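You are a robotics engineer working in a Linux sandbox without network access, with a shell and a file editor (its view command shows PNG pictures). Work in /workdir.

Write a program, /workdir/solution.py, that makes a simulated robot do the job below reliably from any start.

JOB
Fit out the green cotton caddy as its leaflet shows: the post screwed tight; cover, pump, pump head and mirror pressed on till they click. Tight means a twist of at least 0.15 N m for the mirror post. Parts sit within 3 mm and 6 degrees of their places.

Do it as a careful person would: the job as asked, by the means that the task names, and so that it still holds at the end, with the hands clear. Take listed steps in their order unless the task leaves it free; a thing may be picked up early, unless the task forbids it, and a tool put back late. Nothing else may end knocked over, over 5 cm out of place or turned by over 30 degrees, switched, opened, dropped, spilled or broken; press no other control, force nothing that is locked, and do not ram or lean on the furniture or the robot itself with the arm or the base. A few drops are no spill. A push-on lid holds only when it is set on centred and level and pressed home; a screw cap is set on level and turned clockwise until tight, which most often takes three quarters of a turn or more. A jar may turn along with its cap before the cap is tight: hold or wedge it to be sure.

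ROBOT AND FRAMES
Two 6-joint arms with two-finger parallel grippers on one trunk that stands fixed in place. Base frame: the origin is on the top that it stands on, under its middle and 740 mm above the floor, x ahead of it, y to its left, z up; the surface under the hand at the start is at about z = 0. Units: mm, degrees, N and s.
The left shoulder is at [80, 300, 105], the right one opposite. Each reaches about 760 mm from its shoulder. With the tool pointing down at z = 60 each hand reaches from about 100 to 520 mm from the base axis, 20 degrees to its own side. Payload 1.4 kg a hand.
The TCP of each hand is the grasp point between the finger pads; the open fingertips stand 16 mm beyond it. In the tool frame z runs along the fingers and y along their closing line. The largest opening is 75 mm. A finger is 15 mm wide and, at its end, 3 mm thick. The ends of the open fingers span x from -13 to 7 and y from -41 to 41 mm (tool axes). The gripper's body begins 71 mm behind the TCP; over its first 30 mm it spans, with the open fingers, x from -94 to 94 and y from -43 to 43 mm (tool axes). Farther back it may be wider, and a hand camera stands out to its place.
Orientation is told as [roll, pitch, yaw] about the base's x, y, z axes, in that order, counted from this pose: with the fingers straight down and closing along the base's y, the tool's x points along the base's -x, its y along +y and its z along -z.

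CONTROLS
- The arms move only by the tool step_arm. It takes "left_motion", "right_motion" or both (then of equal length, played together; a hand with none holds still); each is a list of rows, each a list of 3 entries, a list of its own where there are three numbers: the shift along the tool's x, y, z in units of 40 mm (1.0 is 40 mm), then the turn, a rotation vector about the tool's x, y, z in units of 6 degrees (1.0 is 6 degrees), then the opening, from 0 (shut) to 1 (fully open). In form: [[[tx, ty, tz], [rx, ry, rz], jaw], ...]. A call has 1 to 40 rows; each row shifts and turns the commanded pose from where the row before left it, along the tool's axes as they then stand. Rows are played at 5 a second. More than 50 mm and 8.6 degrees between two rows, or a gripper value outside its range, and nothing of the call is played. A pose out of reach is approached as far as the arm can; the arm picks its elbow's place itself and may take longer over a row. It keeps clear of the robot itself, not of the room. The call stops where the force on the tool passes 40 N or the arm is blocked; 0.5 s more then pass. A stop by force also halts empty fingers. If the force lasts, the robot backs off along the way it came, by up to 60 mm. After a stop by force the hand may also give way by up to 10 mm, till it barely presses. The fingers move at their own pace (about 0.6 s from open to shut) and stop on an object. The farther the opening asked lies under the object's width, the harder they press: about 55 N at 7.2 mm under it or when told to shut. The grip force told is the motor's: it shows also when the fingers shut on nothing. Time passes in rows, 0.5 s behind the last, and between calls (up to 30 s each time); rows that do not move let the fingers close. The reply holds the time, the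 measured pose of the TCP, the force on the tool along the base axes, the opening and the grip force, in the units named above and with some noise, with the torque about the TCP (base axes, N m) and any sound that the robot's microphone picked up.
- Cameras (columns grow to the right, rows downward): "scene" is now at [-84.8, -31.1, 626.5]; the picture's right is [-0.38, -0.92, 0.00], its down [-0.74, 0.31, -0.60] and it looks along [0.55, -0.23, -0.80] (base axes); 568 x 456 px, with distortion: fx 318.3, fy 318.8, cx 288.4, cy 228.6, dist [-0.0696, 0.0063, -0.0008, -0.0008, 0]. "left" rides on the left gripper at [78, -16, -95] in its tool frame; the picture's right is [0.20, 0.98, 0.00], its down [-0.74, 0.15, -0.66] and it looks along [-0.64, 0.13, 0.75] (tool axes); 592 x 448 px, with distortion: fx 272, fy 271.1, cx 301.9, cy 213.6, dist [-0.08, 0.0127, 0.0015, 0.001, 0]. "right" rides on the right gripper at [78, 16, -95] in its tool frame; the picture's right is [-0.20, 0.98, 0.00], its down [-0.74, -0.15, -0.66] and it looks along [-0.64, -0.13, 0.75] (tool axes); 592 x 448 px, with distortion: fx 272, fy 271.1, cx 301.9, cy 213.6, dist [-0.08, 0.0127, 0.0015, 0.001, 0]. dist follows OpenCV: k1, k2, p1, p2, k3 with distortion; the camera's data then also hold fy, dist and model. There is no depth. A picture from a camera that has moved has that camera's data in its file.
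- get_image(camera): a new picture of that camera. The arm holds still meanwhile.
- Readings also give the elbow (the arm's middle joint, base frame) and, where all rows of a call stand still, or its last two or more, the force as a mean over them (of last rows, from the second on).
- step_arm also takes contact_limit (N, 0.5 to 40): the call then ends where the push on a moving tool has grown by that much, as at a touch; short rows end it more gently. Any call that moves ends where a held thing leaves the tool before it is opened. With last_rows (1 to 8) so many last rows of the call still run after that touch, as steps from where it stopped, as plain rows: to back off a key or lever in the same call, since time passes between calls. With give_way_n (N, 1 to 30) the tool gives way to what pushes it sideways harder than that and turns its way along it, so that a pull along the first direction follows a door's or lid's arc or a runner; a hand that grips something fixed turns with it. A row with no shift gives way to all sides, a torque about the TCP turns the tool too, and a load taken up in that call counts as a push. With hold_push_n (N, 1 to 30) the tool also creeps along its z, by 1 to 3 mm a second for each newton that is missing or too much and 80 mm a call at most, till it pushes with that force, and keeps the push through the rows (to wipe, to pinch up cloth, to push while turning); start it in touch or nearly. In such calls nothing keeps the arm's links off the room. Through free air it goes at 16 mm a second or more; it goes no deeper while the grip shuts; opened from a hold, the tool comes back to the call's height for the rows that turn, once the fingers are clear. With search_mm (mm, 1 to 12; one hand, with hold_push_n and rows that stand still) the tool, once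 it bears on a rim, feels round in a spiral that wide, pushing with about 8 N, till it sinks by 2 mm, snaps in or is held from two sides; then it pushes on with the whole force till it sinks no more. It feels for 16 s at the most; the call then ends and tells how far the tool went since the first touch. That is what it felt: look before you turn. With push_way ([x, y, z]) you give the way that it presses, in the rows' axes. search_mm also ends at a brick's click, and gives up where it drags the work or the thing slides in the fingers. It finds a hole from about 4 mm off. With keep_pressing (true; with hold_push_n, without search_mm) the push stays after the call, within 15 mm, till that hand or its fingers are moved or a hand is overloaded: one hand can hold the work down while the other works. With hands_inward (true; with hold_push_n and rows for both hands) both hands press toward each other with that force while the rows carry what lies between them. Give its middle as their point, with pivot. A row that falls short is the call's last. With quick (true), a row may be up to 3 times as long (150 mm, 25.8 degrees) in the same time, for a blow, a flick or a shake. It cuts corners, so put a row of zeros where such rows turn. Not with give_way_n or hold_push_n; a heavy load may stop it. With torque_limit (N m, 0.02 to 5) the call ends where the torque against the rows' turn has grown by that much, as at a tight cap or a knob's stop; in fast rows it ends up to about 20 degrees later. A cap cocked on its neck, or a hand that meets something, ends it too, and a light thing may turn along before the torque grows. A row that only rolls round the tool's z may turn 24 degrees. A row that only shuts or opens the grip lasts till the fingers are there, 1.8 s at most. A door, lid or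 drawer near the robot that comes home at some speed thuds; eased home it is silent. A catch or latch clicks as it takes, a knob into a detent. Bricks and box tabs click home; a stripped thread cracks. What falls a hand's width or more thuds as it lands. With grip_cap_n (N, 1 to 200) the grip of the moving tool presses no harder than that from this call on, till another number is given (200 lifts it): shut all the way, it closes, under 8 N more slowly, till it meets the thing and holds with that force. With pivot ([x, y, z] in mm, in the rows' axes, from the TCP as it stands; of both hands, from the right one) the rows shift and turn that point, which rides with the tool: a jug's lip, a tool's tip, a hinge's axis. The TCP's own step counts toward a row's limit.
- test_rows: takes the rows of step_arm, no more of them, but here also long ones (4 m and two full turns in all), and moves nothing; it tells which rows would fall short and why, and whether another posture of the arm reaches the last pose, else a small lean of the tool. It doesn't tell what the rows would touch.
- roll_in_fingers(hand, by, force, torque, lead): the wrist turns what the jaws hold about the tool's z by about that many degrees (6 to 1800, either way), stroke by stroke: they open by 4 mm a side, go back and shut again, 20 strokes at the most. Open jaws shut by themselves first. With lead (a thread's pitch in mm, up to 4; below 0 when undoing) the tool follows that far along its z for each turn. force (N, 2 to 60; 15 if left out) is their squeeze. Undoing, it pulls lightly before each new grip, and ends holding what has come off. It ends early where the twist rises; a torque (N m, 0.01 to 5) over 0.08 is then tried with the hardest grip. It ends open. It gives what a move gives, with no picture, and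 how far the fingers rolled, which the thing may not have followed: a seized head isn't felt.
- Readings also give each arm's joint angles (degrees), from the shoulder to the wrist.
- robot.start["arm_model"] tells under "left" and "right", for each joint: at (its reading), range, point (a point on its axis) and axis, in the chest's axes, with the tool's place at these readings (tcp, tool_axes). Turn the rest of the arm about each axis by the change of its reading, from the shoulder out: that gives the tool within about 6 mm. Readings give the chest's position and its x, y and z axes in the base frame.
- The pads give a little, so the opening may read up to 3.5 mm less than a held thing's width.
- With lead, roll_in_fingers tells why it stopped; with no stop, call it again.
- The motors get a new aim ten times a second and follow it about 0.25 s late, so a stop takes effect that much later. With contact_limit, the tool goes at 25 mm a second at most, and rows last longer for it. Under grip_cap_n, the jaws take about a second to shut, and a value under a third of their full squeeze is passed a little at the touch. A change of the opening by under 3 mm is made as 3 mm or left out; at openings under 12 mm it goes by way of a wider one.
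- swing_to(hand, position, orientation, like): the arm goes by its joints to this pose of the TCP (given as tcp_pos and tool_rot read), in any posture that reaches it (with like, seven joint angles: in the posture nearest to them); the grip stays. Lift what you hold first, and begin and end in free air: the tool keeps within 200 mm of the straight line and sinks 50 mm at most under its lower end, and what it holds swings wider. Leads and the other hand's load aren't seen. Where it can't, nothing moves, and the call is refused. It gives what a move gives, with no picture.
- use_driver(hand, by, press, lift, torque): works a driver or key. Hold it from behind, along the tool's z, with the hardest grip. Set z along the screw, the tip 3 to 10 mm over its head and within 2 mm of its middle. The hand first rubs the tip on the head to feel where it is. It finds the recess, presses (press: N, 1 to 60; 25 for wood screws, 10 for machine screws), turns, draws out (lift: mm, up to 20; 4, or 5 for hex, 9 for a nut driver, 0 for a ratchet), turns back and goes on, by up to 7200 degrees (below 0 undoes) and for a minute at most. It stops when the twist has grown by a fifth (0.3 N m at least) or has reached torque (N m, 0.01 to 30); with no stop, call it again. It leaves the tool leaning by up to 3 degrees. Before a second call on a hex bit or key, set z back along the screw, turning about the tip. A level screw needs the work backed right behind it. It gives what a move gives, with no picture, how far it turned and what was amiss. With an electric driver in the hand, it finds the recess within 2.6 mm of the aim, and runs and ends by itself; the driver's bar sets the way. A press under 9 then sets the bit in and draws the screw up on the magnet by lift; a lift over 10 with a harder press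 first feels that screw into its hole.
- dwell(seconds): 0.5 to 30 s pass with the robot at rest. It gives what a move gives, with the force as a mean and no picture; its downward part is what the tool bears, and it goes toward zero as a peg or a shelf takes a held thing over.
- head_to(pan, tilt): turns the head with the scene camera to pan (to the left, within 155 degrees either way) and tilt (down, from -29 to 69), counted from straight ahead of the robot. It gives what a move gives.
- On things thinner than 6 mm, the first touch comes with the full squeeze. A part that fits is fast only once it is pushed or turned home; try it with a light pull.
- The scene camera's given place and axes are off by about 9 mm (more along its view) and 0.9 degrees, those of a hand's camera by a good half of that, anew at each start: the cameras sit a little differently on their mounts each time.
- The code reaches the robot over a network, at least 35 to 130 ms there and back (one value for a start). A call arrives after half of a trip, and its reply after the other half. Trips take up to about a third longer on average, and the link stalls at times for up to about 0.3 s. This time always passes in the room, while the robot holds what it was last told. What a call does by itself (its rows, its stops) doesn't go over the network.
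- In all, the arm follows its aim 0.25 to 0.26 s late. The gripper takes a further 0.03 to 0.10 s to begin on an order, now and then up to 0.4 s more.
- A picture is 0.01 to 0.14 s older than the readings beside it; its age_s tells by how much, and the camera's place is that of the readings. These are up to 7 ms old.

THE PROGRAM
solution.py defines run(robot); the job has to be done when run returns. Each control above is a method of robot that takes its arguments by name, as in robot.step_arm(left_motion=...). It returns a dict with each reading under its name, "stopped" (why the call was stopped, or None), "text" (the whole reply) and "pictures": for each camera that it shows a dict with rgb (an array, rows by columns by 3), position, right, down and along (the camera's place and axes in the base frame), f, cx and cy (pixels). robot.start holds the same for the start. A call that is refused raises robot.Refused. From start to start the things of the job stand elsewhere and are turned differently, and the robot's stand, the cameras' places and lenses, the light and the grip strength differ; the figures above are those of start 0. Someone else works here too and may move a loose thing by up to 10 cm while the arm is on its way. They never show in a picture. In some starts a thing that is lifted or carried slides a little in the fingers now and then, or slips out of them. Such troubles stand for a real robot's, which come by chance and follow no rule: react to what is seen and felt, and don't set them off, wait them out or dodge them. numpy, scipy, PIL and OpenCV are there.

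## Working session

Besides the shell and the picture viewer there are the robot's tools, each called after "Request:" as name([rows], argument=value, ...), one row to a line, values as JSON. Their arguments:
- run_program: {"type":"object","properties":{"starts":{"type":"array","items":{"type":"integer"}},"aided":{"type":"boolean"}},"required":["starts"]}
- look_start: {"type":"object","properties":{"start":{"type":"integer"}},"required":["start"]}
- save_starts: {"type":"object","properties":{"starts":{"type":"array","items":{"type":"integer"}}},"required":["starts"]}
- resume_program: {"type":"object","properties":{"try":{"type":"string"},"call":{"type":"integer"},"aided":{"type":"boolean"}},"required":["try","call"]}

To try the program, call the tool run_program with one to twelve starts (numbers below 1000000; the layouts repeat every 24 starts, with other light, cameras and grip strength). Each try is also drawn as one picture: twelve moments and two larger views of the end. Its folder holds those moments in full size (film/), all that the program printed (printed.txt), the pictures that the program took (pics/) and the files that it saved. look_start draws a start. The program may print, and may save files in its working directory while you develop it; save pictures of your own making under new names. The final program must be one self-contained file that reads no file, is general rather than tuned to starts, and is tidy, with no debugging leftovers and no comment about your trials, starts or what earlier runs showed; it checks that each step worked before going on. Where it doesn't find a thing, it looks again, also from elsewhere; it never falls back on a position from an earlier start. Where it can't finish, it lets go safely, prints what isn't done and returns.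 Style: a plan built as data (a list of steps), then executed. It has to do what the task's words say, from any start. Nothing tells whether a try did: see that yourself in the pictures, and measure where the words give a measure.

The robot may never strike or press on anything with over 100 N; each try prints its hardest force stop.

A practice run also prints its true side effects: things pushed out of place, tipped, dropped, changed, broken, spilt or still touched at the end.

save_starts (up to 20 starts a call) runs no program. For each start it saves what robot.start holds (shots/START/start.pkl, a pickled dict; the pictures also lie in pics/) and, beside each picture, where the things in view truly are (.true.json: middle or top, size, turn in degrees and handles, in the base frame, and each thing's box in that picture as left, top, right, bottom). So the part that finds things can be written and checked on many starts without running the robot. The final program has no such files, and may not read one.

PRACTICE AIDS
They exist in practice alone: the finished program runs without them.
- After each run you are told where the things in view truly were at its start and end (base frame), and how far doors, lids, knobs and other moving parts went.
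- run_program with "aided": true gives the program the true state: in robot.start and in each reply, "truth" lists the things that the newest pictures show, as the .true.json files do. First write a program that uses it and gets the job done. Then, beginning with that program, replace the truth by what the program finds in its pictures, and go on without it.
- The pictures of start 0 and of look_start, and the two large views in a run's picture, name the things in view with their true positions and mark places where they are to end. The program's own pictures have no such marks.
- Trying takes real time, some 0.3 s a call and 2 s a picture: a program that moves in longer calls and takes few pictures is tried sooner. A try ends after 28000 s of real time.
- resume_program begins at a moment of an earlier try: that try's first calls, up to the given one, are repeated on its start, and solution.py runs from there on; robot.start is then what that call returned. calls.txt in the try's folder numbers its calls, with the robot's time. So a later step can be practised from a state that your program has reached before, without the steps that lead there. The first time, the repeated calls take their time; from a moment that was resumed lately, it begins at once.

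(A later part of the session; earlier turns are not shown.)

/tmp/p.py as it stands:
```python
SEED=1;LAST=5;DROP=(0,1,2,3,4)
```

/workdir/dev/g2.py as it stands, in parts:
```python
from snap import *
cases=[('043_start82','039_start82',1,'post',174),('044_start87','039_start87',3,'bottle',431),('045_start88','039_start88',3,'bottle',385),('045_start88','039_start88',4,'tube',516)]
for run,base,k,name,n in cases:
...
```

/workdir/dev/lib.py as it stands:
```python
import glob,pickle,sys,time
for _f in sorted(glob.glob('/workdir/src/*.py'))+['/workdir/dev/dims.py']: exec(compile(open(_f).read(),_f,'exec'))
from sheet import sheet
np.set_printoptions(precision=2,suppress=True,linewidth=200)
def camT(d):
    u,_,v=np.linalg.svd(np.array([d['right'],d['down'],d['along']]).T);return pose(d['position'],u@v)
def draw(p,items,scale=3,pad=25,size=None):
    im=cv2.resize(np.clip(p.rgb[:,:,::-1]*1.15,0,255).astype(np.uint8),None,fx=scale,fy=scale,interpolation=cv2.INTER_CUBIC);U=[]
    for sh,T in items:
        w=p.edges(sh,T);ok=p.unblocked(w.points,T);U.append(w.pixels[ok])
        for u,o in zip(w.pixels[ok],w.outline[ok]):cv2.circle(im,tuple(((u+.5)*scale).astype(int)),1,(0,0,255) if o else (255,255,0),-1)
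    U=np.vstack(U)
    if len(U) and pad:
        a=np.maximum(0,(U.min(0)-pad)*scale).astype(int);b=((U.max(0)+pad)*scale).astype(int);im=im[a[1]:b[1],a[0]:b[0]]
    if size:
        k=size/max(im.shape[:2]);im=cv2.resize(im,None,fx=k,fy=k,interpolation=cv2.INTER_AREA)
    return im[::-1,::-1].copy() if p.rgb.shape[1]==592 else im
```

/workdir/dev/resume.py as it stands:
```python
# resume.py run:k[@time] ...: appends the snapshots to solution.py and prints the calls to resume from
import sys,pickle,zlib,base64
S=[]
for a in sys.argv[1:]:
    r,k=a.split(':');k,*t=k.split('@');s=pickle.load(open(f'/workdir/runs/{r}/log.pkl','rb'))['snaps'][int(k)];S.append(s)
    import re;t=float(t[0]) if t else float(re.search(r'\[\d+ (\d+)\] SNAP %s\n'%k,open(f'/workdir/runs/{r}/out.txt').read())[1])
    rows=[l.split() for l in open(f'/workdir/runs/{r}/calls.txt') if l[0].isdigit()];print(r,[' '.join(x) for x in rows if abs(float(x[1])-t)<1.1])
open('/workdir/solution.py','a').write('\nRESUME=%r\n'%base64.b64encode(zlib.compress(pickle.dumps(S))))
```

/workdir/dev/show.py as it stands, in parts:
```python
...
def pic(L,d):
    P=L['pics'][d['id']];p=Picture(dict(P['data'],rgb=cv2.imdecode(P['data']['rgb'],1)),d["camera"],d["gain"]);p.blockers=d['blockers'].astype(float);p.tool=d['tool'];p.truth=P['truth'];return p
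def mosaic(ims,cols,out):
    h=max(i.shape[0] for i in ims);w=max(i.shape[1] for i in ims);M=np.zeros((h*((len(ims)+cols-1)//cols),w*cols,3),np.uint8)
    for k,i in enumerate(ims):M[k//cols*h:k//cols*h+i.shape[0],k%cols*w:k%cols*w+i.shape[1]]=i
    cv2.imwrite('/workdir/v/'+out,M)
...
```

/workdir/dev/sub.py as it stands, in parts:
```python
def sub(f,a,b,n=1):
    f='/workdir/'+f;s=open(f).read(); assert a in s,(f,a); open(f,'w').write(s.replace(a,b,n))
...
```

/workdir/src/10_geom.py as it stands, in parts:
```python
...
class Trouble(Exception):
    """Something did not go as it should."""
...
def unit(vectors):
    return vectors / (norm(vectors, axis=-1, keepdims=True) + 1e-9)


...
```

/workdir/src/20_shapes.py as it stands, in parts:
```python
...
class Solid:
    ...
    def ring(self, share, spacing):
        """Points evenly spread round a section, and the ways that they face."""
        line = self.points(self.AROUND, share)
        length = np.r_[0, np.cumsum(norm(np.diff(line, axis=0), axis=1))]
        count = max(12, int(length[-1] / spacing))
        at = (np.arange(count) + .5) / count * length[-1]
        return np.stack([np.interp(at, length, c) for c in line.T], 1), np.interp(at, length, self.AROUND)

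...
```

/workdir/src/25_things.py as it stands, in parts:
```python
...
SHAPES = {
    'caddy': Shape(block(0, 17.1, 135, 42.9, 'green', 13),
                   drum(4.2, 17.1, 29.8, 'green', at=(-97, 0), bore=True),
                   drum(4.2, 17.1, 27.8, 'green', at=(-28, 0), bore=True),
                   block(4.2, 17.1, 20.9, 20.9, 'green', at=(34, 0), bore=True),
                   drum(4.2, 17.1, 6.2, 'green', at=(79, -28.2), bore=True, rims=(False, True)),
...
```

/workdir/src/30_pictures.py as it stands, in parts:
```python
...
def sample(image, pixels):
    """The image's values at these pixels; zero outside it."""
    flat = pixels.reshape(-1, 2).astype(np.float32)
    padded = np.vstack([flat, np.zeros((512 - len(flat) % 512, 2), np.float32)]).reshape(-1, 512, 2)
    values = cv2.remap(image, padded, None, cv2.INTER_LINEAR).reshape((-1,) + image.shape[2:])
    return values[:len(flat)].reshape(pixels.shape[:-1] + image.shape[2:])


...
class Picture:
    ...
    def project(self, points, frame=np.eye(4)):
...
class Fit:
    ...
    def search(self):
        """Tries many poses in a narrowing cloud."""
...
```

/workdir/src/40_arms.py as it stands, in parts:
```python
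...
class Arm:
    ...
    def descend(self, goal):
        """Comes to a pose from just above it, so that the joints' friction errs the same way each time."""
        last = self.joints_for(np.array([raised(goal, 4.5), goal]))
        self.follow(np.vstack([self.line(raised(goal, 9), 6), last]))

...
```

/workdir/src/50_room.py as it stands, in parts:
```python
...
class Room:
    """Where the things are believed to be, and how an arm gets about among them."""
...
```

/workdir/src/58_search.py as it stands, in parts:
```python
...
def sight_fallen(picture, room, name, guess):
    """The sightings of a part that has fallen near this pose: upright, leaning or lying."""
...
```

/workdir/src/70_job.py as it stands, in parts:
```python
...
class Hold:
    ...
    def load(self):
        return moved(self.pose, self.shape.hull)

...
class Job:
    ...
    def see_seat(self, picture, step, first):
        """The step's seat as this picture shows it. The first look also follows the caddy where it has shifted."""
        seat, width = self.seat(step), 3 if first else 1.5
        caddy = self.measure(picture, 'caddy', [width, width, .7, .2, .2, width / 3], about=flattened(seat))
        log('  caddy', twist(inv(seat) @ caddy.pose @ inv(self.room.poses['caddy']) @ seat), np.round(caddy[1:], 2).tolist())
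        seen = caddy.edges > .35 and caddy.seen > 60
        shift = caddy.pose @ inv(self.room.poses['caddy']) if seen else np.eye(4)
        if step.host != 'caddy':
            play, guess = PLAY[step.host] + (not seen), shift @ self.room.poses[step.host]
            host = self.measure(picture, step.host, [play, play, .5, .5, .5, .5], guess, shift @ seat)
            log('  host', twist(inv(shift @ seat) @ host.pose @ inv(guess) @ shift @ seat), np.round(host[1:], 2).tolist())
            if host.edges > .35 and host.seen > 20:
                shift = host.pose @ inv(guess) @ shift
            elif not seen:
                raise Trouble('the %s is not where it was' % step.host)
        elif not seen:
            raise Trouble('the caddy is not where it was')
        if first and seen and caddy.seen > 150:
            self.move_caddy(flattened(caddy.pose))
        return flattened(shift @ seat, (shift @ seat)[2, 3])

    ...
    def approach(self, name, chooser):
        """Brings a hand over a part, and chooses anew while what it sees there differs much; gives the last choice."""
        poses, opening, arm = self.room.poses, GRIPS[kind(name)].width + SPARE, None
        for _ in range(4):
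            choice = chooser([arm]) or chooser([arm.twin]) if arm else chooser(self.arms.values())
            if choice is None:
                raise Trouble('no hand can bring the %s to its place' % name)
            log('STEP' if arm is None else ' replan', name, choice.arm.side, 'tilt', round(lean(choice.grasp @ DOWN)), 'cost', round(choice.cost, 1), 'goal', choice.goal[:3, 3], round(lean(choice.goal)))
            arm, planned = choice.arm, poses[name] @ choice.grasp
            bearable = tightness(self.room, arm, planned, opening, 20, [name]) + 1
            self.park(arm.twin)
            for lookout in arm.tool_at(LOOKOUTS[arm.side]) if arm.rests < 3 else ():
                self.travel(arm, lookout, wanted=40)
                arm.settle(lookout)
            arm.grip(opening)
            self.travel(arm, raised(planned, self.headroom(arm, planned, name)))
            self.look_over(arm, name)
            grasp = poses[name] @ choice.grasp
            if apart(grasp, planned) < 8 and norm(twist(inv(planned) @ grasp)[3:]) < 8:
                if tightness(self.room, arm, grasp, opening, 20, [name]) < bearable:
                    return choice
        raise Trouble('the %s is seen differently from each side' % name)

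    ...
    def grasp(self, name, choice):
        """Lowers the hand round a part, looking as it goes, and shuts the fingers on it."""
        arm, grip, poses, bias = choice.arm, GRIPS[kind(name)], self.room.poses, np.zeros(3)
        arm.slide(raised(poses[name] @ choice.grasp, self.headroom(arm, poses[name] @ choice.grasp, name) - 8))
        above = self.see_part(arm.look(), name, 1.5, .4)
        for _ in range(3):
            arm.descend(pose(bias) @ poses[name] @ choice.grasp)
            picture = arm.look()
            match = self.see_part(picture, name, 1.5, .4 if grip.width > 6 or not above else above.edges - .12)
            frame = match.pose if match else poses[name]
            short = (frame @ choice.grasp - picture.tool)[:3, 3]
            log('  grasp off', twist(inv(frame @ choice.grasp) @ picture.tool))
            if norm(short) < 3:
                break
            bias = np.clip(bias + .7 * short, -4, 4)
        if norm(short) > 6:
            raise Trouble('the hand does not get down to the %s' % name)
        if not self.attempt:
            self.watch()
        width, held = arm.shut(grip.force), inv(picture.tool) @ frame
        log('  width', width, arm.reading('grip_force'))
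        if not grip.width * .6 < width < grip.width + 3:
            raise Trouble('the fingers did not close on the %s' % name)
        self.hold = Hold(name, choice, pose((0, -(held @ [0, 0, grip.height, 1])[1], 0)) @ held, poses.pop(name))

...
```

```bash
cd /workdir; sed -n '/^\[265 /,/^\[296 /p' runs/047_start82/out.txt | cut -c1-170 | head -40; sed -n '/^\[47[4-9] /,/^\[485 /p' runs/046_start96/out.txt | cut -c1-400 | tail -8;  sed -n '/^\[301 /,/^\[320 /p' runs/046_start96/out.txt | cut -c1-200 | grep TRUTH
```

```text
[265 625] RESULT ok post
[265 625] STEP pot right tilt 10 cost 3.5 goal [256.4 -27.2   5. ] 0
[269 637]    TRUTH mirror post [286.0, -151.0, 75.0] -> [287.0, -151.0, 71.0] yaw -29.0 tilt 0
[270 637]   part cover [-0.1  2.1 -1.6  0.   0.   0. ] [0.74, 0.98, 0.02, 141.0, 0.77]
[270 637]   part lid [-2.1  1.4 -0.4  0.   0.   0. ] [0.68, 0.88, 0.91, 97.0, 0.48]
[270 637]   part pot [-0.8  2.5 -0.8  0.   0.   0. ] [0.59, 0.95, 0.51, 311.0, 0.89]
[272 641]   part pot [ 0.1 -0.4 -0.9  0.   0.   0. ] [0.59, 0.96, 0.49, 331.0, 0.89]
[274 643]   part pot [ 1.4 -0.6 -0.9  0.   0.   0. ] [0.55, 0.94, 0.42, 388.0, 1.0]
[274 643]   grasp off [ 3.   1.9  2.8 -0.3  0.5  0.3]
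[276 645]   part pot [ 0.1 -0.8 -1.2  0.   0.   0. ] [0.58, 0.96, 0.49, 353.0, 0.89]
[276 645]   grasp off [-4.7  1.  -8.  -0.2 -0.6  0.1]
[278 647]   part pot [ 0.4 -0.1 -0.9  0.   0.   0. ] [0.56, 0.96, 0.5, 382.0, 1.0]
[278 647]   grasp off [ 1.7  0.5  6.2 -0.2  0.2  0. ]
[278 647] TROUBLE the hand does not get down to the pot
[282 656] SURVEY missing [] cadd 0 leaf -1 rack -1 pump 3 brus 2 spat 2 mirr 2 dish 2 post 1 pot 2 bott 3 tube 4 pads 1 pads 2 bund 2 cove 2 head 1 lid 0 cup -1
[282 656]   TRUE pot [([458.0, -42.0, 20.0], 0)] seen (array([452.9, -44.1]), 0)
[282 656] STEP pot right tilt 10 cost 4.1 goal [256.4 -27.2   5. ] 0
[286 682]   part cover [ 0.   0.1 -1.3  0.   0.   0. ] [0.77, 0.98, 0.02, 133.0, 0.72]
[286 682]   part lid [ 0.1  0.3 -0.4  0.   0.   0. ] [0.66, 0.86, 0.92, 91.0, 0.45]
[286 682]   part pot [-1.9  2.  -0.7  0.   0.   0. ] [0.59, 0.96, 0.46, 352.0, 1.0]
[288 684]   part pot [ 0.2  0.3 -0.7  0.   0.   0. ] [0.58, 0.95, 0.49, 382.0, 1.0]
[290 686]   part pot [ 0.4 -0.7 -0.9  0.   0.   0. ] [0.57, 0.95, 0.48, 342.0, 0.88]
[290 686]   grasp off [ 1.7  1.4  3.5 -0.3  0.5  0.2]
[292 688]   part pot [ 1.1 -1.2 -0.9  0.   0.   0. ] [0.58, 0.95, 0.44, 348.0, 0.88]
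[292 688]   grasp off [-0.6  1.  -1.7 -0.3  0.2  0. ]
[294 692]   width 52.8 26.4
[296 693]   held [-0.8  0.4 -0.  -0.   0.4 -0. ] [0.6, 0.94] wide [-0.9  0.4 -0.1 -0.1  0.5 -0. ] 0.61 52.8
[565 1373]   caddy [-1.5 -1.1  0.1 -0.  -0.   0.1] [0.44, 0.69, 0.0, 352.0, 0.37]
[565 1373]   at 13 1 [0.5 0.2 6.4] bias [0.7 1.1 0. ] [0.4 0.5 2.3]
[567 1377]   push 3 [ 0.4 -1.2  0.2] [-1.  -1.   1.7]
[568 1378]   low [ 0.2 -1.   0.4]
[572 1382]   caddy [-0.4  0.2  0.1 -0.  -0.  -0.1] [0.55, 0.76, 0.0, 294.0, 0.38]
[572 1382]   seated [ 0.6 -0.   0.2  0.2  0.5  0. ] [0.78, 0.57, 0.0, 160.0, 0.76]
[572 1382] RESULT ok tube
[575 1390] real s 789
[305 772]    TRUTH mirror post [244.0, -257.0, 75.0] -> [244.0, -257.0, 71.0] yaw -8.0 tilt 0
```

```bash
cd /workdir; grep -n -B7 -m1 "stopped on its way" runs/046_start96/out.txt | cut -c1-420
```

```text
213-[469 1128]   held [ 0.4  0.4  0.1  0.4  0.4 -0. ] [0.58, 0.98] wide [ 0.4  0.4  0.1  0.4  0.4 -0. ] 0.59 57.0
214-[471 1131]   held [ 0.4  0.3  0.1  0.3  0.4 -0. ] [0.6, 0.99] wide [ 0.4  0.4  0.1  0.3  0.4 -0. ] 0.6 57.0
215-[473 1135]   down [-0.4 -0.2 -0.9 -0.1 -0.5  0. ]
216-[476 1140] STEP tube right tilt 48 cost 4.2 goal [200.   0.   0.] 0
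217-[481 1155]   part tube [-0.1 -0.3  0.2 -0.1  0.   0. ] [0.62, 0.97, 0.03, 213.0, 1.0]
218-[483 1156]   part tube [-0.4  0.5  0.1  0.2 -0.  -0. ] [0.66, 0.93, 0.07, 218.0, 1.0]
219-[484 1159]    SAYS step_arm None right hand out of reach, approached as far as the arm can: row 9 (row 9: the arm would meet the robot's body; short by 4.0 mm and 0.0 degrees)
220:[484 1159] TROUBLE the right arm was stopped on its way
```

```bash
cd /workdir; python - <<'E'
exec(open('/workdir/dev/sub.py').read())
sub('src/70_job.py','''        for _ in range(3):
            arm.descend(''','''        for _ in range(4):
            arm.descend(''')
E
echo "SEED=2;LAST=12;DROP=(5,6,7,9,10,11)" > /tmp/p.py; dev/build.sh dev/x8.py /tmp/p.py; python dev/resume.py 039_start82:5 039_start96:5 | cut -c1-200
```

```text
039_start82 ['369 642.5 s step_arm', '370 642.6 s get_image']
039_start96 ['424 729.9 s step_arm', '425 730.0 s get_image']
```

Request:
resume_program(try="039_start82", call=370, aided=true)

```text
start 82: the program ran to its end; ended at 2338 s after 1855 calls; force stops 0; side effects: none; picture: runs/048_start82/film.png
truly, at the start (base frame, mm): caddy base middle [265.0, -53.0, 16.0], turned -85.0 degrees; ring dish middle [378.0, -96.0, 7.0], turned -89.0 degrees; pad tube middle [226.0, 140.0, 39.0], turned -70.0 degrees; bud pot middle [458.0, -42.0, 20.0], turned -80.0 degrees; toner bottle middle [485.0, 185.0, 35.0], turned -89.0 degrees; cotton pad stack middle [230.0, 244.0, 15.0], turned -82.0 degrees; cotton pad stack middle [318.0, 150.0, 15.0], turned -64.0 degrees; cotton bud bundle middle [413.0, 117.0, 36.0], turned -109.0 degrees; tube lid middle [373.0, 5.0, 14.0], turned -81.0 degrees; face brush middle [364.0, -311.0, 78.0], turned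 -104.0 degrees; cream spatula middle [412.0, -323.0, 68.0], turned -14.0 degrees; mirror post middle [198.0, -241.0, 49.0], turned -84.0 degrees; toner pump middle [315.0, -300.0, 39.0], turned -104.0 degrees; bud cover middle [468.0, -140.0, 27.0], turned -83.0 degrees; pump head middle [417.0, -220.0, 11.0], turned -79.0 degrees; swivel mirror middle [468.0, -336.0, 84.0], turned -104.0 degrees
truly, at the end (base frame, mm): caddy base middle [266.0, -54.0, 16.0], turned -85.0 degrees; ring dish middle [286.0, -151.0, 26.0], turned -88.0 degrees; pad tube middle [257.0, 44.0, 44.0], turned -79.0 degrees; bud pot middle [264.0, -25.0, 25.0], turned -60.0 degrees; toner bottle middle [268.0, -88.0, 40.0], turned -175.0 degrees; cotton pad stack middle [257.0, 44.0, 54.0], turned -110.0 degrees; cotton pad stack middle [257.0, 44.0, 24.0], turned -88.0 degrees; cotton bud bundle middle [265.0, -24.0, 45.0], turned 48.0 degrees; tube lid middle [257.0, 44.0, 90.0], turned -56.0 degrees; face brush middle [364.0, -311.0, 78.0], turned -104.0 degrees; cream spatula middle [412.0, -323.0, 68.0], turned -14.0 degrees; mirror post middle [287.0, -151.0, 71.0], turned -43.0 degrees; toner pump middle [268.0, -88.0, 58.0], turned -42.0 degrees; bud cover middle [413.0, -103.0, 27.0], turned 88.0 degrees; pump head middle [268.0, -88.0, 94.0], turned -31.0 degrees; swivel mirror middle [468.0, -336.0, 84.0], turned -104.0 degrees
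Trying again: dev drop.
Trying again: dev drop.
Trying again: dev drop.
Trying again: dev drop.
Trying again: the cover does not go in.
Trying again: the cover does not go in.
Trying again: the cover does not go in.
Trying again: the cover does not go in.
Trying again: dev drop.
Trying again: dev drop.
```

Request:
resume_program(try="039_start96", call=425, aided=true)

```text
start 96: the program ran to its end; ended at 1474 s after 530 calls; force stops 0; side effects: none; picture: runs/049_start96/film.png
truly, at the start (base frame, mm): caddy base middle [257.0, -157.0, 16.0], turned -101.0 degrees; ring dish middle [370.0, -285.0, 7.0], turned -92.0 degrees; pad tube middle [263.0, 45.0, 39.0], turned -94.0 degrees; bud pot middle [414.0, -132.0, 20.0], turned -55.0 degrees; toner bottle middle [484.0, 115.0, 35.0], turned -83.0 degrees; cotton pad stack middle [222.0, 144.0, 15.0], turned -63.0 degrees; cotton pad stack middle [377.0, 137.0, 15.0], turned -98.0 degrees; cotton bud bundle middle [477.0, -35.0, 36.0], turned -128.0 degrees; tube lid middle [388.0, 21.0, 14.0], turned -83.0 degrees; face brush middle [313.0, -406.0, 78.0], turned -105.0 degrees; cream spatula middle [361.0, -419.0, 68.0], turned -15.0 degrees; mirror post middle [373.0, -213.0, 49.0], turned -81.0 degrees; toner pump middle [264.0, -392.0, 39.0], turned -105.0 degrees; bud cover middle [465.0, -240.0, 27.0], turned -98.0 degrees; pump head middle [479.0, -308.0, 11.0], turned -89.0 degrees; swivel mirror middle [416.0, -434.0, 84.0], turned -105.0 degrees
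truly, at the end (base frame, mm): caddy base middle [253.0, -158.0, 16.0], turned -102.0 degrees; ring dish middle [244.0, -258.0, 26.0], turned -53.0 degrees; pad tube middle [183.0, -20.0, 39.0], turned -73.0 degrees; bud pot middle [258.0, -131.0, 25.0], turned -43.0 degrees; toner bottle middle [245.0, -190.0, 40.0], turned 168.0 degrees; cotton pad stack middle [266.0, -54.0, 50.0], turned -75.0 degrees; cotton pad stack middle [274.0, -66.0, 20.0], turned -136.0 degrees; cotton bud bundle middle [257.0, -130.0, 45.0], turned -123.0 degrees; tube lid middle [270.0, -65.0, 79.0], turned -97.0 degrees; face brush middle [313.0, -406.0, 78.0], turned -105.0 degrees; cream spatula middle [361.0, -419.0, 68.0], turned -15.0 degrees; mirror post middle [244.0, -257.0, 71.0], turned -27.0 degrees; toner pump middle [245.0, -190.0, 58.0], turned -71.0 degrees; bud cover middle [258.0, -131.0, 62.0], turned -63.0 degrees; pump head middle [245.0, -190.0, 94.0], turned -106.0 degrees; swivel mirror middle [416.0, -434.0, 84.0], turned -105.0 degrees
Trying again: dev drop.
Trying again: dev drop.
Trying again: the pads 2 does not sit in its place.
Trying again: dev drop.
Trying again: dev drop.
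Trying again: dev drop.
Trying again: dev drop.
```

```bash
cd /workdir; for r in runs/048* runs/049*; do echo $r; grep "DROPPED\|TRUE\|RESULT\|TROUBLE\|Error" $r/out.txt | grep -v "dev drop" | cut -c1-150 | head -40; done
```

```text
runs/048_start82
[328 690] DROPPED pads 1 4 14 [286.3 156.2  67.9]
[332 696]   TRUE pads 1 [([230.0, 244.0, 15.0], 0), ([294.0, 153.0, 15.0], 0)] seen (array([288.5, 150.2]), 0)
[362 772] RESULT ok pads 1
[381 821] DROPPED pads 2 5 21 [233.8 224.   71.3]
[385 827]   TRUE pads 2 [([244.0, 217.0, 15.0], 0), ([257.0, 44.0, 24.0], 0)] seen (array([240.1, 212.7]), 0)
[415 921] RESULT ok pads 2
[434 950] DROPPED bundle 7 19 [394.1  33.   46.4]
[438 957]   TRUE bundle [([441.0, 71.0, 20.0], 90)] seen (array([435.8,  67.4]), 90)
[500 1087] RESULT ok bundle
[538 1147] RESULT ok pump
[557 1177] DROPPED cover 19 23 [304.  -36.3  90.9]
[561 1184]   TRUE cover [([495.0, -191.0, 27.0], 90)] seen (array([ 486. , -191.6]), 90)
[683 1420] TROUBLE the cover does not go in
[699 1456]   TRUE cover [([419.0, -100.0, 43.0], 179)] seen (array([ 418.3, -101.8]), 0)
[774 1588] TROUBLE the cover does not go in
[789 1622]   TRUE cover [([417.0, -103.0, 27.0], 180)] seen (array([ 415. , -101.7]), 0)
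[864 1752] TROUBLE the cover does not go in
[880 1786]   TRUE cover [([412.0, -101.0, 45.0], 179)] seen (array([ 411., -103.]), 0)
[955 1918] TROUBLE the cover does not go in
[970 1951]   TRUE cover [([415.0, -103.0, 27.0], 180)] seen (array([ 407.3, -104. ]), 0)
[1045 2082] TROUBLE the cover does not go in
[1045 2082] RESULT FAILED cover the cover does not go in
[1074 2132] DROPPED head 16 20 [ 306.3 -108.5   94.6]
[1078 2139]   TRUE head [([311.0, -107.0, 30.0], 0)] seen (array([ 325.3, -113.2]), 85)
[1115 2208] RESULT ok head
[1140 2260] DROPPED lid 1 14 [368.7  13.7  27.7]
[1143 2267]   TRUE lid [([375.0, 17.0, 14.0], 0)] seen (array([369.2,  16. ]), 0)
[1175 2330] RESULT ok lid
runs/049_start96
[348 768] DROPPED pads 1 1 22 [395.8 133.   28.2]
[351 775]   TRUE pads 1 [([222.0, 144.0, 15.0], 0), ([374.0, 141.0, 15.0], 0)] seen (array([393.2, 132.4]), 0)
[381 836] RESULT ok pads 1
[402 871] DROPPED pads 2 2 24 [247.  128.3  39.8]
[406 878]   TRUE pads 2 [([229.0, 135.0, 15.0], 0), ([274.0, -65.0, 20.0], 0)] seen (array([248.6, 125.1]), 0)
[438 938] TROUBLE the pads 2 does not sit in its place
[448 970]   TRUE pads 2 [([267.0, -53.0, 50.0], 0), ([274.0, -66.0, 20.0], 0)] seen (array([294.4, -67.4]), 0)
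[448 970] RESULT ok pads 2
[471 1013] DROPPED bundle 4 24 [480.4 -96.4  23.9]
[482 1032]   TRUE bundle [([479.0, -33.0, 36.0], 0)] seen (array([497. , -40.1]), 0)
[508 1077] RESULT ok bundle
[545 1139] RESULT ok pump
[565 1167] DROPPED cover 11 22 [ 405.7 -174.1   79.6]
[568 1173]   TRUE cover [([380.0, -168.0, 27.0], 0)] seen (array([ 400.1, -175.8]), 0)
[608 1235] RESULT ok cover
[633 1264] DROPPED head 12 23 [ 394.7 -222.2   88. ]
[637 1270]   TRUE head [([372.0, -216.0, 11.0], 0)] seen (array([ 392.5, -223. ]), 0)
[679 1339] RESULT ok head
[706 1387] DROPPED lid 9 16 [309.6  49.7  86.4]
[710 1394]   TRUE lid [([292.0, 61.0, 14.0], 0)] seen (array([311.7,  49.6]), 0)
[744 1467] RESULT ok lid
```

```bash
cd /workdir; grep -n "tube\|host\|seated" runs/049_start96/out.txt | cut -c1-170 | head -24; grep -n "TROUBLE\|tube" runs/039_start96/out.txt | cut -c1-150 | head -20; grep "FALLEN\|STEP cover" runs/048_start82/out.txt | sed -n 5,10p | cut -c1-200
```

```text
2:[334 746]    TRUTH pad tube [274.0, -63.0, 44.0] -> [185.0, -15.0, 39.0] yaw -78.0 tilt 0
13:[351 775] SURVEY missing [] cadd 0 leaf -1 rack -1 pump -1 brus 1 spat 2 mirr 3 dish 1 post 1 pot 0 bott 2 tube 100 pads 4 pads 5 bund 1 cove 3 head 4 lid 4 cup -1
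26:[371 824]   host [ 0.1  0.2  0.1 -0.2  0.2 -0. ] [0.21, 0.02, 0.04, 101.0, 0.55]
29:[373 826]   host [ 0.3  0.7  0.2 -0.8  0.4 -0. ] [0.23, 0.05, 0.0, 88.0, 0.45]
33:[376 830]   host [-0.2 -0.5 -0.1  0.4 -0.1  0. ] [0.3, 0.11, 0.02, 113.0, 0.55]
36:[381 836]   host [-0.5 -0.3 -0.4  0.1 -0.3  0. ] [0.19, 0.53, 0.29, 142.0, 0.75]
37:[381 836]   seated [-0.6 -1.2 -2.9  1.1  0.8  0. ] [0.87, 0.99, 0.0, 78.0, 0.67]
51:[406 878] SURVEY missing [] cadd 0 leaf -1 rack -1 pump 1 brus 1 spat 2 mirr 2 dish 1 post 1 pot 0 bott 2 tube 100 pads 2 pads 2 bund 2 cove 3 head 3 lid 2 cup -1
67:[428 925]   host [ 0.2  0.2  0.1  0.   0.1 -0. ] [0.22, 0.87, 0.04, 101.0, 0.54]
70:[430 928]   host [ 0.9  0.3  0.1 -0.3  0.5  0. ] [0.25, 0.93, 0.01, 80.0, 0.39]
74:[433 932]   host [-0.2 -0.3  0.   0.1  0.1 -0. ] [0.22, 0.88, 0.03, 112.0, 0.52]
77:[438 938]   host [-0.5  0.8 -0.1 -0.1 -0.2 -0. ] [0.24, 0.64, 0.31, 147.0, 0.75]
78:[438 938]   seated [ 1.1 -0.6  0.8 -0.5 -0.4  0. ] [0.21, 0.76, 0.15, 142.0, 1.0]
81:[446 960] SURVEY missing ['pads 2'] cadd 0 leaf -1 rack -1 pump 1 brus 2 spat 2 mirr 2 dish 1 post 1 pot 0 bott 2 tube 100 pads 3 bund 1 cove 3 head 3 lid 3 cup -1
83:[448 970] SURVEY missing [] cadd 0 leaf -1 rack -1 pump 1 brus 2 spat 2 mirr 2 dish 1 post 1 pot 0 bott 2 tube 100 pads 3 bund 1 cove 3 head 3 lid 3 cup -1 pads 7
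99:[482 1032] SURVEY missing [] cadd 0 leaf -1 rack -1 pump 1 brus 2 spat 2 mirr 2 dish 1 post 1 pot 0 bott 2 tube 100 pads 3 pads 7 bund 5 cove 3 head 3 lid 3 cup -1
111:[496 1061]   host [ 0.1  0.1  0.1  0.   0.1 -0. ] [0.6, 0.85, 0.59, 180.0, 0.62]
114:[498 1063]   host [ 0.2  0.1 -0.   0.   0.2 -0. ] [0.59, 0.81, 0.63, 181.0, 0.6]
118:[501 1067]   host [ 0.1  0.1 -0.   0.1  0.1  0. ] [0.61, 0.75, 0.56, 188.0, 0.59]
123:[508 1077]   host [ 0.  -0.6 -0.   0.2  0.2  0. ] [0.58, 0.79, 0.75, 176.0, 0.59]
124:[508 1077]   seated [-0.6  1.  -1.2  0.8  1.3 -0. ] [0.52, 0.87, 0.0, 131.0, 0.62]
137:[526 1114]   host [ 0.1 -0.7 -0.3  0.  -0.1  0.1] [0.49, 0.89, 0.0, 169.0, 0.8]
140:[528 1116]   host [ 0.1 -0.9 -0.4  0.  -0.1  0.1] [0.47, 0.88, 0.01, 168.0, 0.77]
144:[531 1120]   host [ 0.3 -0.9 -0.4  0.1 -0.1  0.1] [0.45, 0.88, 0.0, 177.0, 0.77]
1:[8 13] SURVEY missing [] cadd 0 leaf -1 rack -1 pump 1 brus 2 spat 2 mirr 3 dish 1 post 1 pot 3 bott 3 tube 3 pads 2 pads 3 bund 2 cove 1 head 3 lid
10:[86 216] TROUBLE the caddy has been moved
12:[90 224] SURVEY missing [] cadd 0 leaf -1 rack -1 pump 1 brus 2 spat 2 mirr 2 dish 0 post 1 pot 2 bott 3 tube 3 pads 2 pads 2 bund 2 cove 0 head 3 
18:[103 275] SURVEY missing [] cadd 0 leaf -1 rack -1 pump 3 brus 4 spat 5 mirr 6 dish 3 post 3 pot 4 bott 8 tube 6 pads 7 pads 6 bund 4 cove 3 head 6
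138:[298 683] STEP tube right tilt 10 cost 2.2 goal [295.3 -70.9   5. ] 0
140:[305 700]   part tube [ 1.4 -0.8  0.4  0.   0.   0. ] [0.65, 0.91, 0.1, 208.0, 1.0]
141:[307 703]   part tube [-0.1 -0.5  0.   0.   0.   0. ] [0.67, 0.93, 0.09, 217.0, 1.0]
142:[309 705]   part tube [-0.2  0.2  0.4  0.   0.   0. ] [0.65, 0.92, 0.09, 251.0, 1.0]
[538 1147] STEP cover right tilt 10 cost 2.5 goal [256.6 -26.8  35. ] 0
[565 1203]   FALLEN [ 488.3 -165.    26.6] 90 [(2.05, array([ 488., -165.,   27.]), 89), (2.05, array([ 488., -165.,   27.]), 89)]
[570 1216]   FALLEN [301.7 -36.5   0. ] 0 [(2.05, array([ 488., -165.,   27.]), 89), (2.05, array([ 488., -165.,   27.]), 89)]
[570 1216] STEP cover right tilt 90 cost 6.4 goal [406.7 -76.9  26.6] 90
[594 1283] STEP cover right tilt 55 cost 7.8 goal [ 420. -100.    0.] 0
[617 1323] STEP cover right tilt 10 cost 2.9 goal [256.6 -26.8  35. ] 0
```

```bash
cd /workdir; ls runs/049_start96/film; head -8 runs/049_start96/out.txt | cut -c1-200; python - <<'E'
import cv2,glob,numpy as np
f=sorted(glob.glob('/workdir/runs/049_start96/film/*'))[:2]+sorted(glob.glob('/workdir/runs/039_start96/film/*'))[5:7]
print(f);ims=[cv2.imread(x) for x in f];cv2.imwrite('/workdir/v/a.png',np.vstack([np.hstack(ims[:2]),np.hstack(ims[2:])]))
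E
```

```text
00_203s.png
01_275s.png
02_382s.png
03_495s.png
04_616s.png
05_775s.png
06_878s.png
07_1032s.png
08_1145s.png
09_1242s.png
10_1394s.png
11_1474s.png
[328 730] STEP pads 1 left tilt 10 cost 4.8 goal [296.4 -71.2   9. ] 0
[334 746]    TRUTH pad tube [274.0, -63.0, 44.0] -> [185.0, -15.0, 39.0] yaw -78.0 tilt 0
[335 746]   part lid [-1.3  1.5 -0.4  0.   0.   0. ] [0.73, 0.95, 0.83, 170.0, 1.0]
[335 746]   part cup [ 0.1 -0.1 -0.   0.   0.   0. ] [0.02, 0.0, 0.98, 13.0, 0.07]
[335 746]   part pads 1 [ 1.3  1.7 -0.3  0.   0.   0. ] [0.86, 1.0, 0.0, 150.0, 1.0]
[337 750]   part pads 1 [ 0.6  1.3 -0.3  0.   0.   0. ] [0.83, 1.0, 0.0, 161.0, 1.0]
[339 752]   part pads 1 [ 0.2  0.2 -0.2  0.   0.   0. ] [0.78, 0.97, 0.0, 179.0, 1.0]
[339 752]   grasp off [ 0.1  0.1 -2.7 -0.  -0.3  0.1]
['/workdir/runs/049_start96/film/00_203s.png', '/workdir/runs/049_start96/film/01_275s.png', '/workdir/runs/039_start96/film/05_683s.png', '/workdir/runs/039_start96/film/06_792s.png']
```

View /workdir/v/a.png

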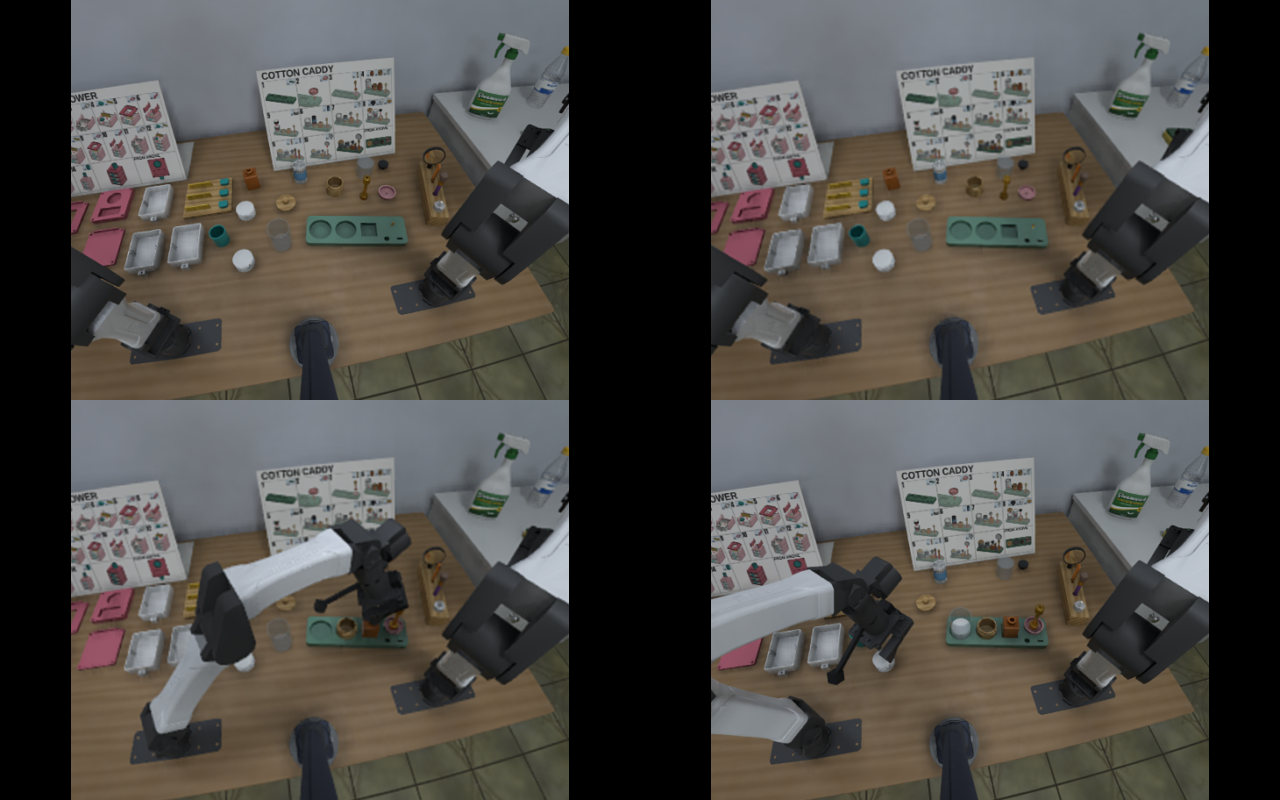

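```bash
cd /workdir; python - <<'E'
import cv2,glob,numpy as np
f=sorted(glob.glob('/workdir/runs/049_start96/film/*'))[3:7]
ims=[cv2.imread(x)[60:330,100:540] for x in f];cv2.imwrite('/workdir/v/a.png',np.vstack([np.hstack(ims[:2]),np.hstack(ims[2:])]))
E
sed -n '/^\[298 /,/^\[328 /p' runs/039_start96/out.txt | cut -c1-170 | grep -v "caddy\|  at" | head -30; diff <(head -430 runs/039_start96/calls.txt) <(head -430 runs/049_start96/calls.txt) | head
```

```text
[298 683]   seated [ 0.3 -0.9 -2.2 -0.3  0.5  0.3] [0.48, 0.72, 0.02, 186.0, 0.76]
[298 683]   true [(array([33.9, -1. ,  5. ]), 0)]
[298 683] SNAP 4
[298 683] STEP tube right tilt 10 cost 2.2 goal [295.3 -70.9   5. ] 0
[305 700]   part pads 2 [0.8 3.4 0.2 0.  0.  0. ] [0.75, 0.89, 0.0, 103.0, 1.0]
[305 700]   part tube [ 1.4 -0.8  0.4  0.   0.   0. ] [0.65, 0.91, 0.1, 208.0, 1.0]
[307 703]   part tube [-0.1 -0.5  0.   0.   0.   0. ] [0.67, 0.93, 0.09, 217.0, 1.0]
[309 705]   part tube [-0.2  0.2  0.4  0.   0.   0. ] [0.65, 0.92, 0.09, 251.0, 1.0]
[309 705]   grasp off [ 0.5 -1.8 -2.2  0.   0.1  0. ]
[312 710]   width 57.0 13.9
[314 711]   held [-0.3  0.3  1.4 -0.2  0.4 -0. ] [0.74, 0.97] wide [-0.1  0.2  1.7 -0.1  0.4  0. ] 0.75 57.0
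[316 715]   held [-0.2  0.2  1.5 -0.2  0.3 -0. ] [0.74, 0.69] wide [-0.   0.2  1.7 -0.2  0.3  0. ] 0.75 57.0
[318 717]   held [-0.2  0.2  1.5 -0.2  0.2 -0. ] [0.74, 0.66] wide [ 0.   0.2  1.7 -0.2  0.3  0. ] 0.75 57.0
[321 722]   held [-0.1  0.2  1.5 -0.2  0.3 -0. ] [0.75, 0.66] wide [ 0.1  0.2  1.8 -0.2  0.2  0. ] 0.76 57.0
[323 725]   push 3 [ 0.7 -1.9 -0.2] [1.7 1.9 2.9]
[324 726]   low [ 0.5 -1.7 -0.1]
230,233c230,233
< 230 339.5 s step_arm
< 231 340.4 s step_arm
< 232 340.5 s get_image
< 233 342.2 s get_image
---
> 230 339.4 s step_arm
> 231 340.2 s step_arm
> 232 340.4 s get_image
> 233 342.1 s get_image
```

View /workdir/v/a.png

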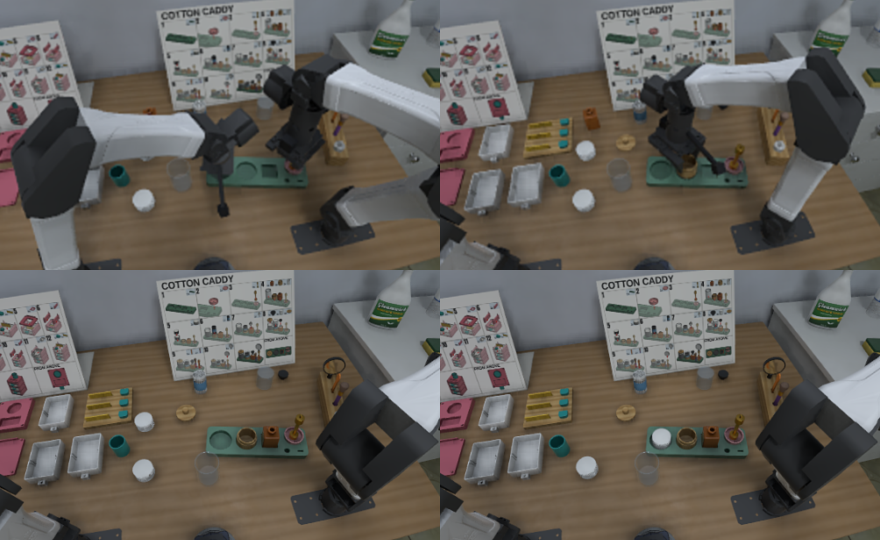

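```bash
cd /workdir; python - <<'E'
import glob,re,collections,numpy as np
D=collections.defaultdict(list)
for f in glob.glob('runs/03[1379]_*/out.txt'):
    part=None;first=False
    for l in open(f):
        m=re.search(r'STEP (\w+( \d)?) (left|right)',l)
        if m:part=m[1];first=True
        m=re.search(r'  host \[.*\] (\[.*\])',l)
        if m and first:D[part].append(eval(m[1]));first=False
for k,v in D.items():
    v=np.array(v);print(k,len(v),'edges',np.sort(v[:,0])[:4],'colour',np.sort(v[:,1])[:4],'seen',np.sort(v[:,3])[:3])
E
cd dev; python show.py 048_start82 565 575 580 599 604
```

```text
pads 1 42 edges [0.52 0.54 0.57 0.59] colour [0.32 0.33 0.33 0.36] seen [97. 97. 99.]
pads 2 42 edges [0.55 0.69 0.76 0.76] colour [0.7  0.71 0.72 0.73] seen [96. 97. 98.]
bundle 42 edges [0.51 0.53 0.57 0.57] colour [0.39 0.45 0.46 0.47] seen [161. 162. 163.]
pump 42 edges [0.46 0.47 0.48 0.48] colour [0.56 0.58 0.59 0.6 ] seen [138. 142. 144.]
cover 42 edges [0.48 0.48 0.52 0.53] colour [0.34 0.42 0.45 0.45] seen [140. 141. 142.]
head 42 edges [0.63 0.63 0.63 0.64] colour [0.9  0.91 0.91 0.91] seen [123. 124. 125.]
lid 42 edges [0.78 0.78 0.79 0.79] colour [0.67 0.72 0.72 0.73] seen [91. 91. 91.]
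mirror 42 edges [0.47 0.51 0.53 0.54] colour [0.91 0.93 0.93 0.93] seen [134. 136. 136.]Traceback (most recent call last):
  File "/workdir/dev/show.py", line 15, in <module>
    P=next(p for p in L['pics'] if p['n']==int(n));im=cv2.imdecode(P['data']['rgb'],1)[:,:,::-1];im=im[::-1,::-1] if im.shape[1]==592 else im
StopIteration
```

View /workdir/v/s.png

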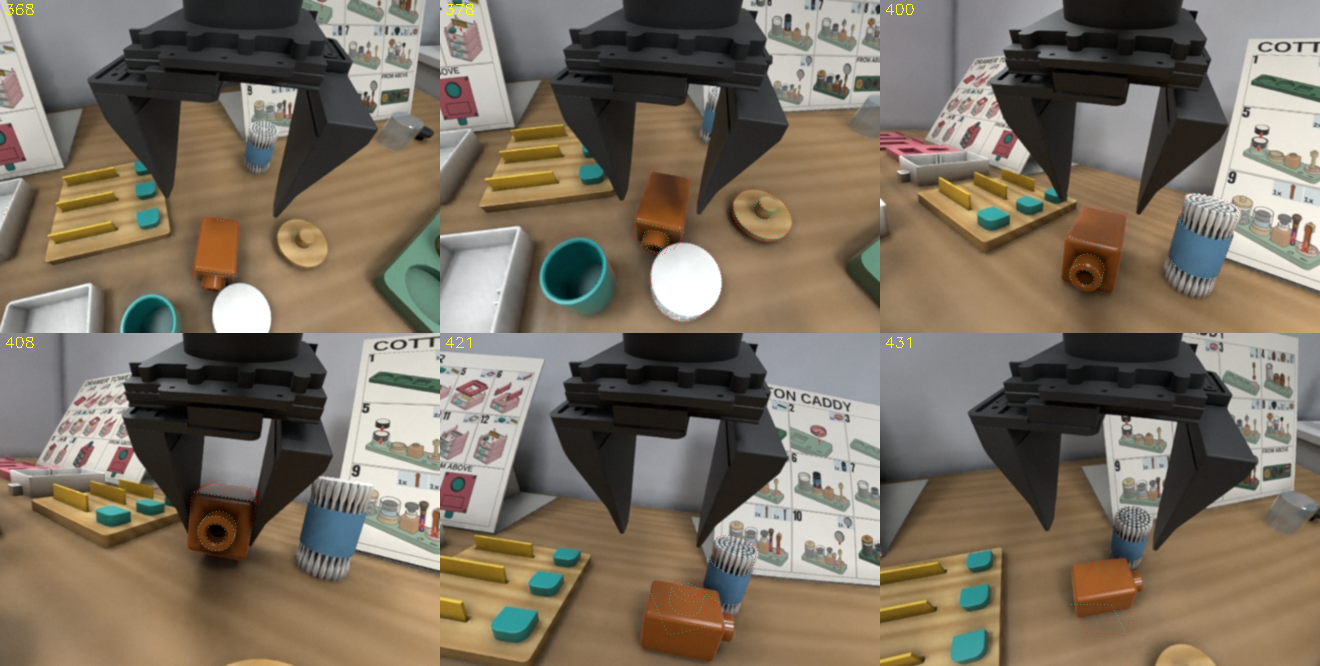

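```bash
cd /workdir; python - <<'E'
exec(open('/workdir/dev/sub.py').read())
sub('src/70_job.py','''            elif not seen:
                raise Trouble('the %s is not where it was' % step.host)''','''            elif not seen or first and self.hold:
                raise Trouble('the %s is not where it was' % step.host)''')
E
sed -n '/^\[565 /,/^\[617 /p' runs/048_start82/out.txt | grep "part cover\|held" | cut -c1-60 | tr '\n' ' '; cd dev; cat > g3.py <<'E'
from show import *
ims=[]
for run,n,name in [('048_start82',565,'cover'),('048_start82',-575,'cover'),('048_start82',-599,'cover'),('034_start55',546,'cover'),('034_start55',573,'cover'),('045_start88',516,'tube'),('046_start96',-452,'tube'),('046_start96',481,'tube')]:
    L=load(run);f=[f for f in L['fits'] if (f['n']==n if n>0 else f['n']>=-n) and f['name']==name and f['pics'][0]['tool'] is not None][0];p=pic(L,f['pics'][0])
    fr=max(sight_fallen(p,Room(),name,f['guess']),key=lambda s:s.merit).pose;sh=SHAPES[name]
    im=np.ascontiguousarray(draw(p,[(sh,fr)],3,25,370));cv2.putText(im,'%s %d %s z%s'%(run[:3],f['n'],name,fr[:2,2].round(1)),(4,14),0,.5,(0,255,255));ims.append(im)
    o=[]
    for e in (0,1):
        end=sh.solids[0].ring(e,5)[0]*[.5,.5,1];o.append(np.median(sample(p.hue,p.project(end,fr)),0).round(2))
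    print(run,f['n'],name,'foot',o[0],'top',o[1],'sight.axis',round(float(unit((fr-p.camera)[:3,3])@fr[:3,2]),2))
mosaic(ims,4,'a.png')
E
python g3.py
```

```text
[575 1258]   part cover [ 1.   1.5  0.8 -0.4 -0.   0. ] [0.6 [577 1259]   part cover [ 0.9 -0.2  0.4 -0.4 -0.   0. ] [0.6 [579 1262]   part cover [ 1.8  0.3 -0.3  0.1  0.  -0. ] [0.6 [581 1264]   part cover [ 1.8 -0.3 -1.   0.1  0.  -0. ] [0.6 [585 1268]   held [ 2.1  0.3  0.1  0.4  0.4 -0. ] [0.62, 0.9 [589 1274]   held [ 2.   0.4  0.2  0.3  0.5 -0. ] [0.6, 0.96 [599 1296]   part cover [ 0.9 -4.6  1.2  0.6 -0.  -0. ] [0.5 [601 1297]   part cover [ 0.9 -0.2  1.4  0.  -0.  -0. ] [0.5 [603 1299]   part cover [ 1.6  0.3  0.7  0.2 -0.  -0. ] [0.5 [605 1301]   part cover [ 1.4 -0.3  0.3 -0.4  0.   0. ] [0.5 [609 1306]   held [ 0.4  0.3 -0.1 -0.9  1.   0. ] [0.64, 0.9 [612 1315]   held [ 0.9  0.3 -0.1 -0.6  1.1  0. ] [0.59, 0.9 048_start82 565 cover foot [ 4.8   0.03 -0.07] top [ 4.71  0.   -0.02] sight.axis -0.19
048_start82 575 cover foot [ 4.67  0.09 -0.15] top [ 4.73  0.03 -0.06] sight.axis 0.2
048_start82 599 cover foot [ 4.87  0.05 -0.08] top [ 4.79  0.04 -0.08] sight.axis -0.21
034_start55 546 cover foot [ 4.96  0.02 -0.02] top [ 4.98 -0.02  0.01] sight.axis 0.38
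034_start55 573 cover foot [ 4.67  0.05 -0.08] top [ 4.6  -0.01 -0.05] sight.axis -0.87
045_start88 516 tube foot [ 4.79  0.01 -0.04] top [ 4.65  0.05 -0.08] sight.axis -0.41
046_start96 454 tube foot [ 4.88 -0.   -0.03] top [ 4.88  0.04 -0.06] sight.axis -0.48
046_start96 481 tube foot [ 4.83  0.   -0.05] top [ 4.66  0.02 -0.06] sight.axis -0.92
```

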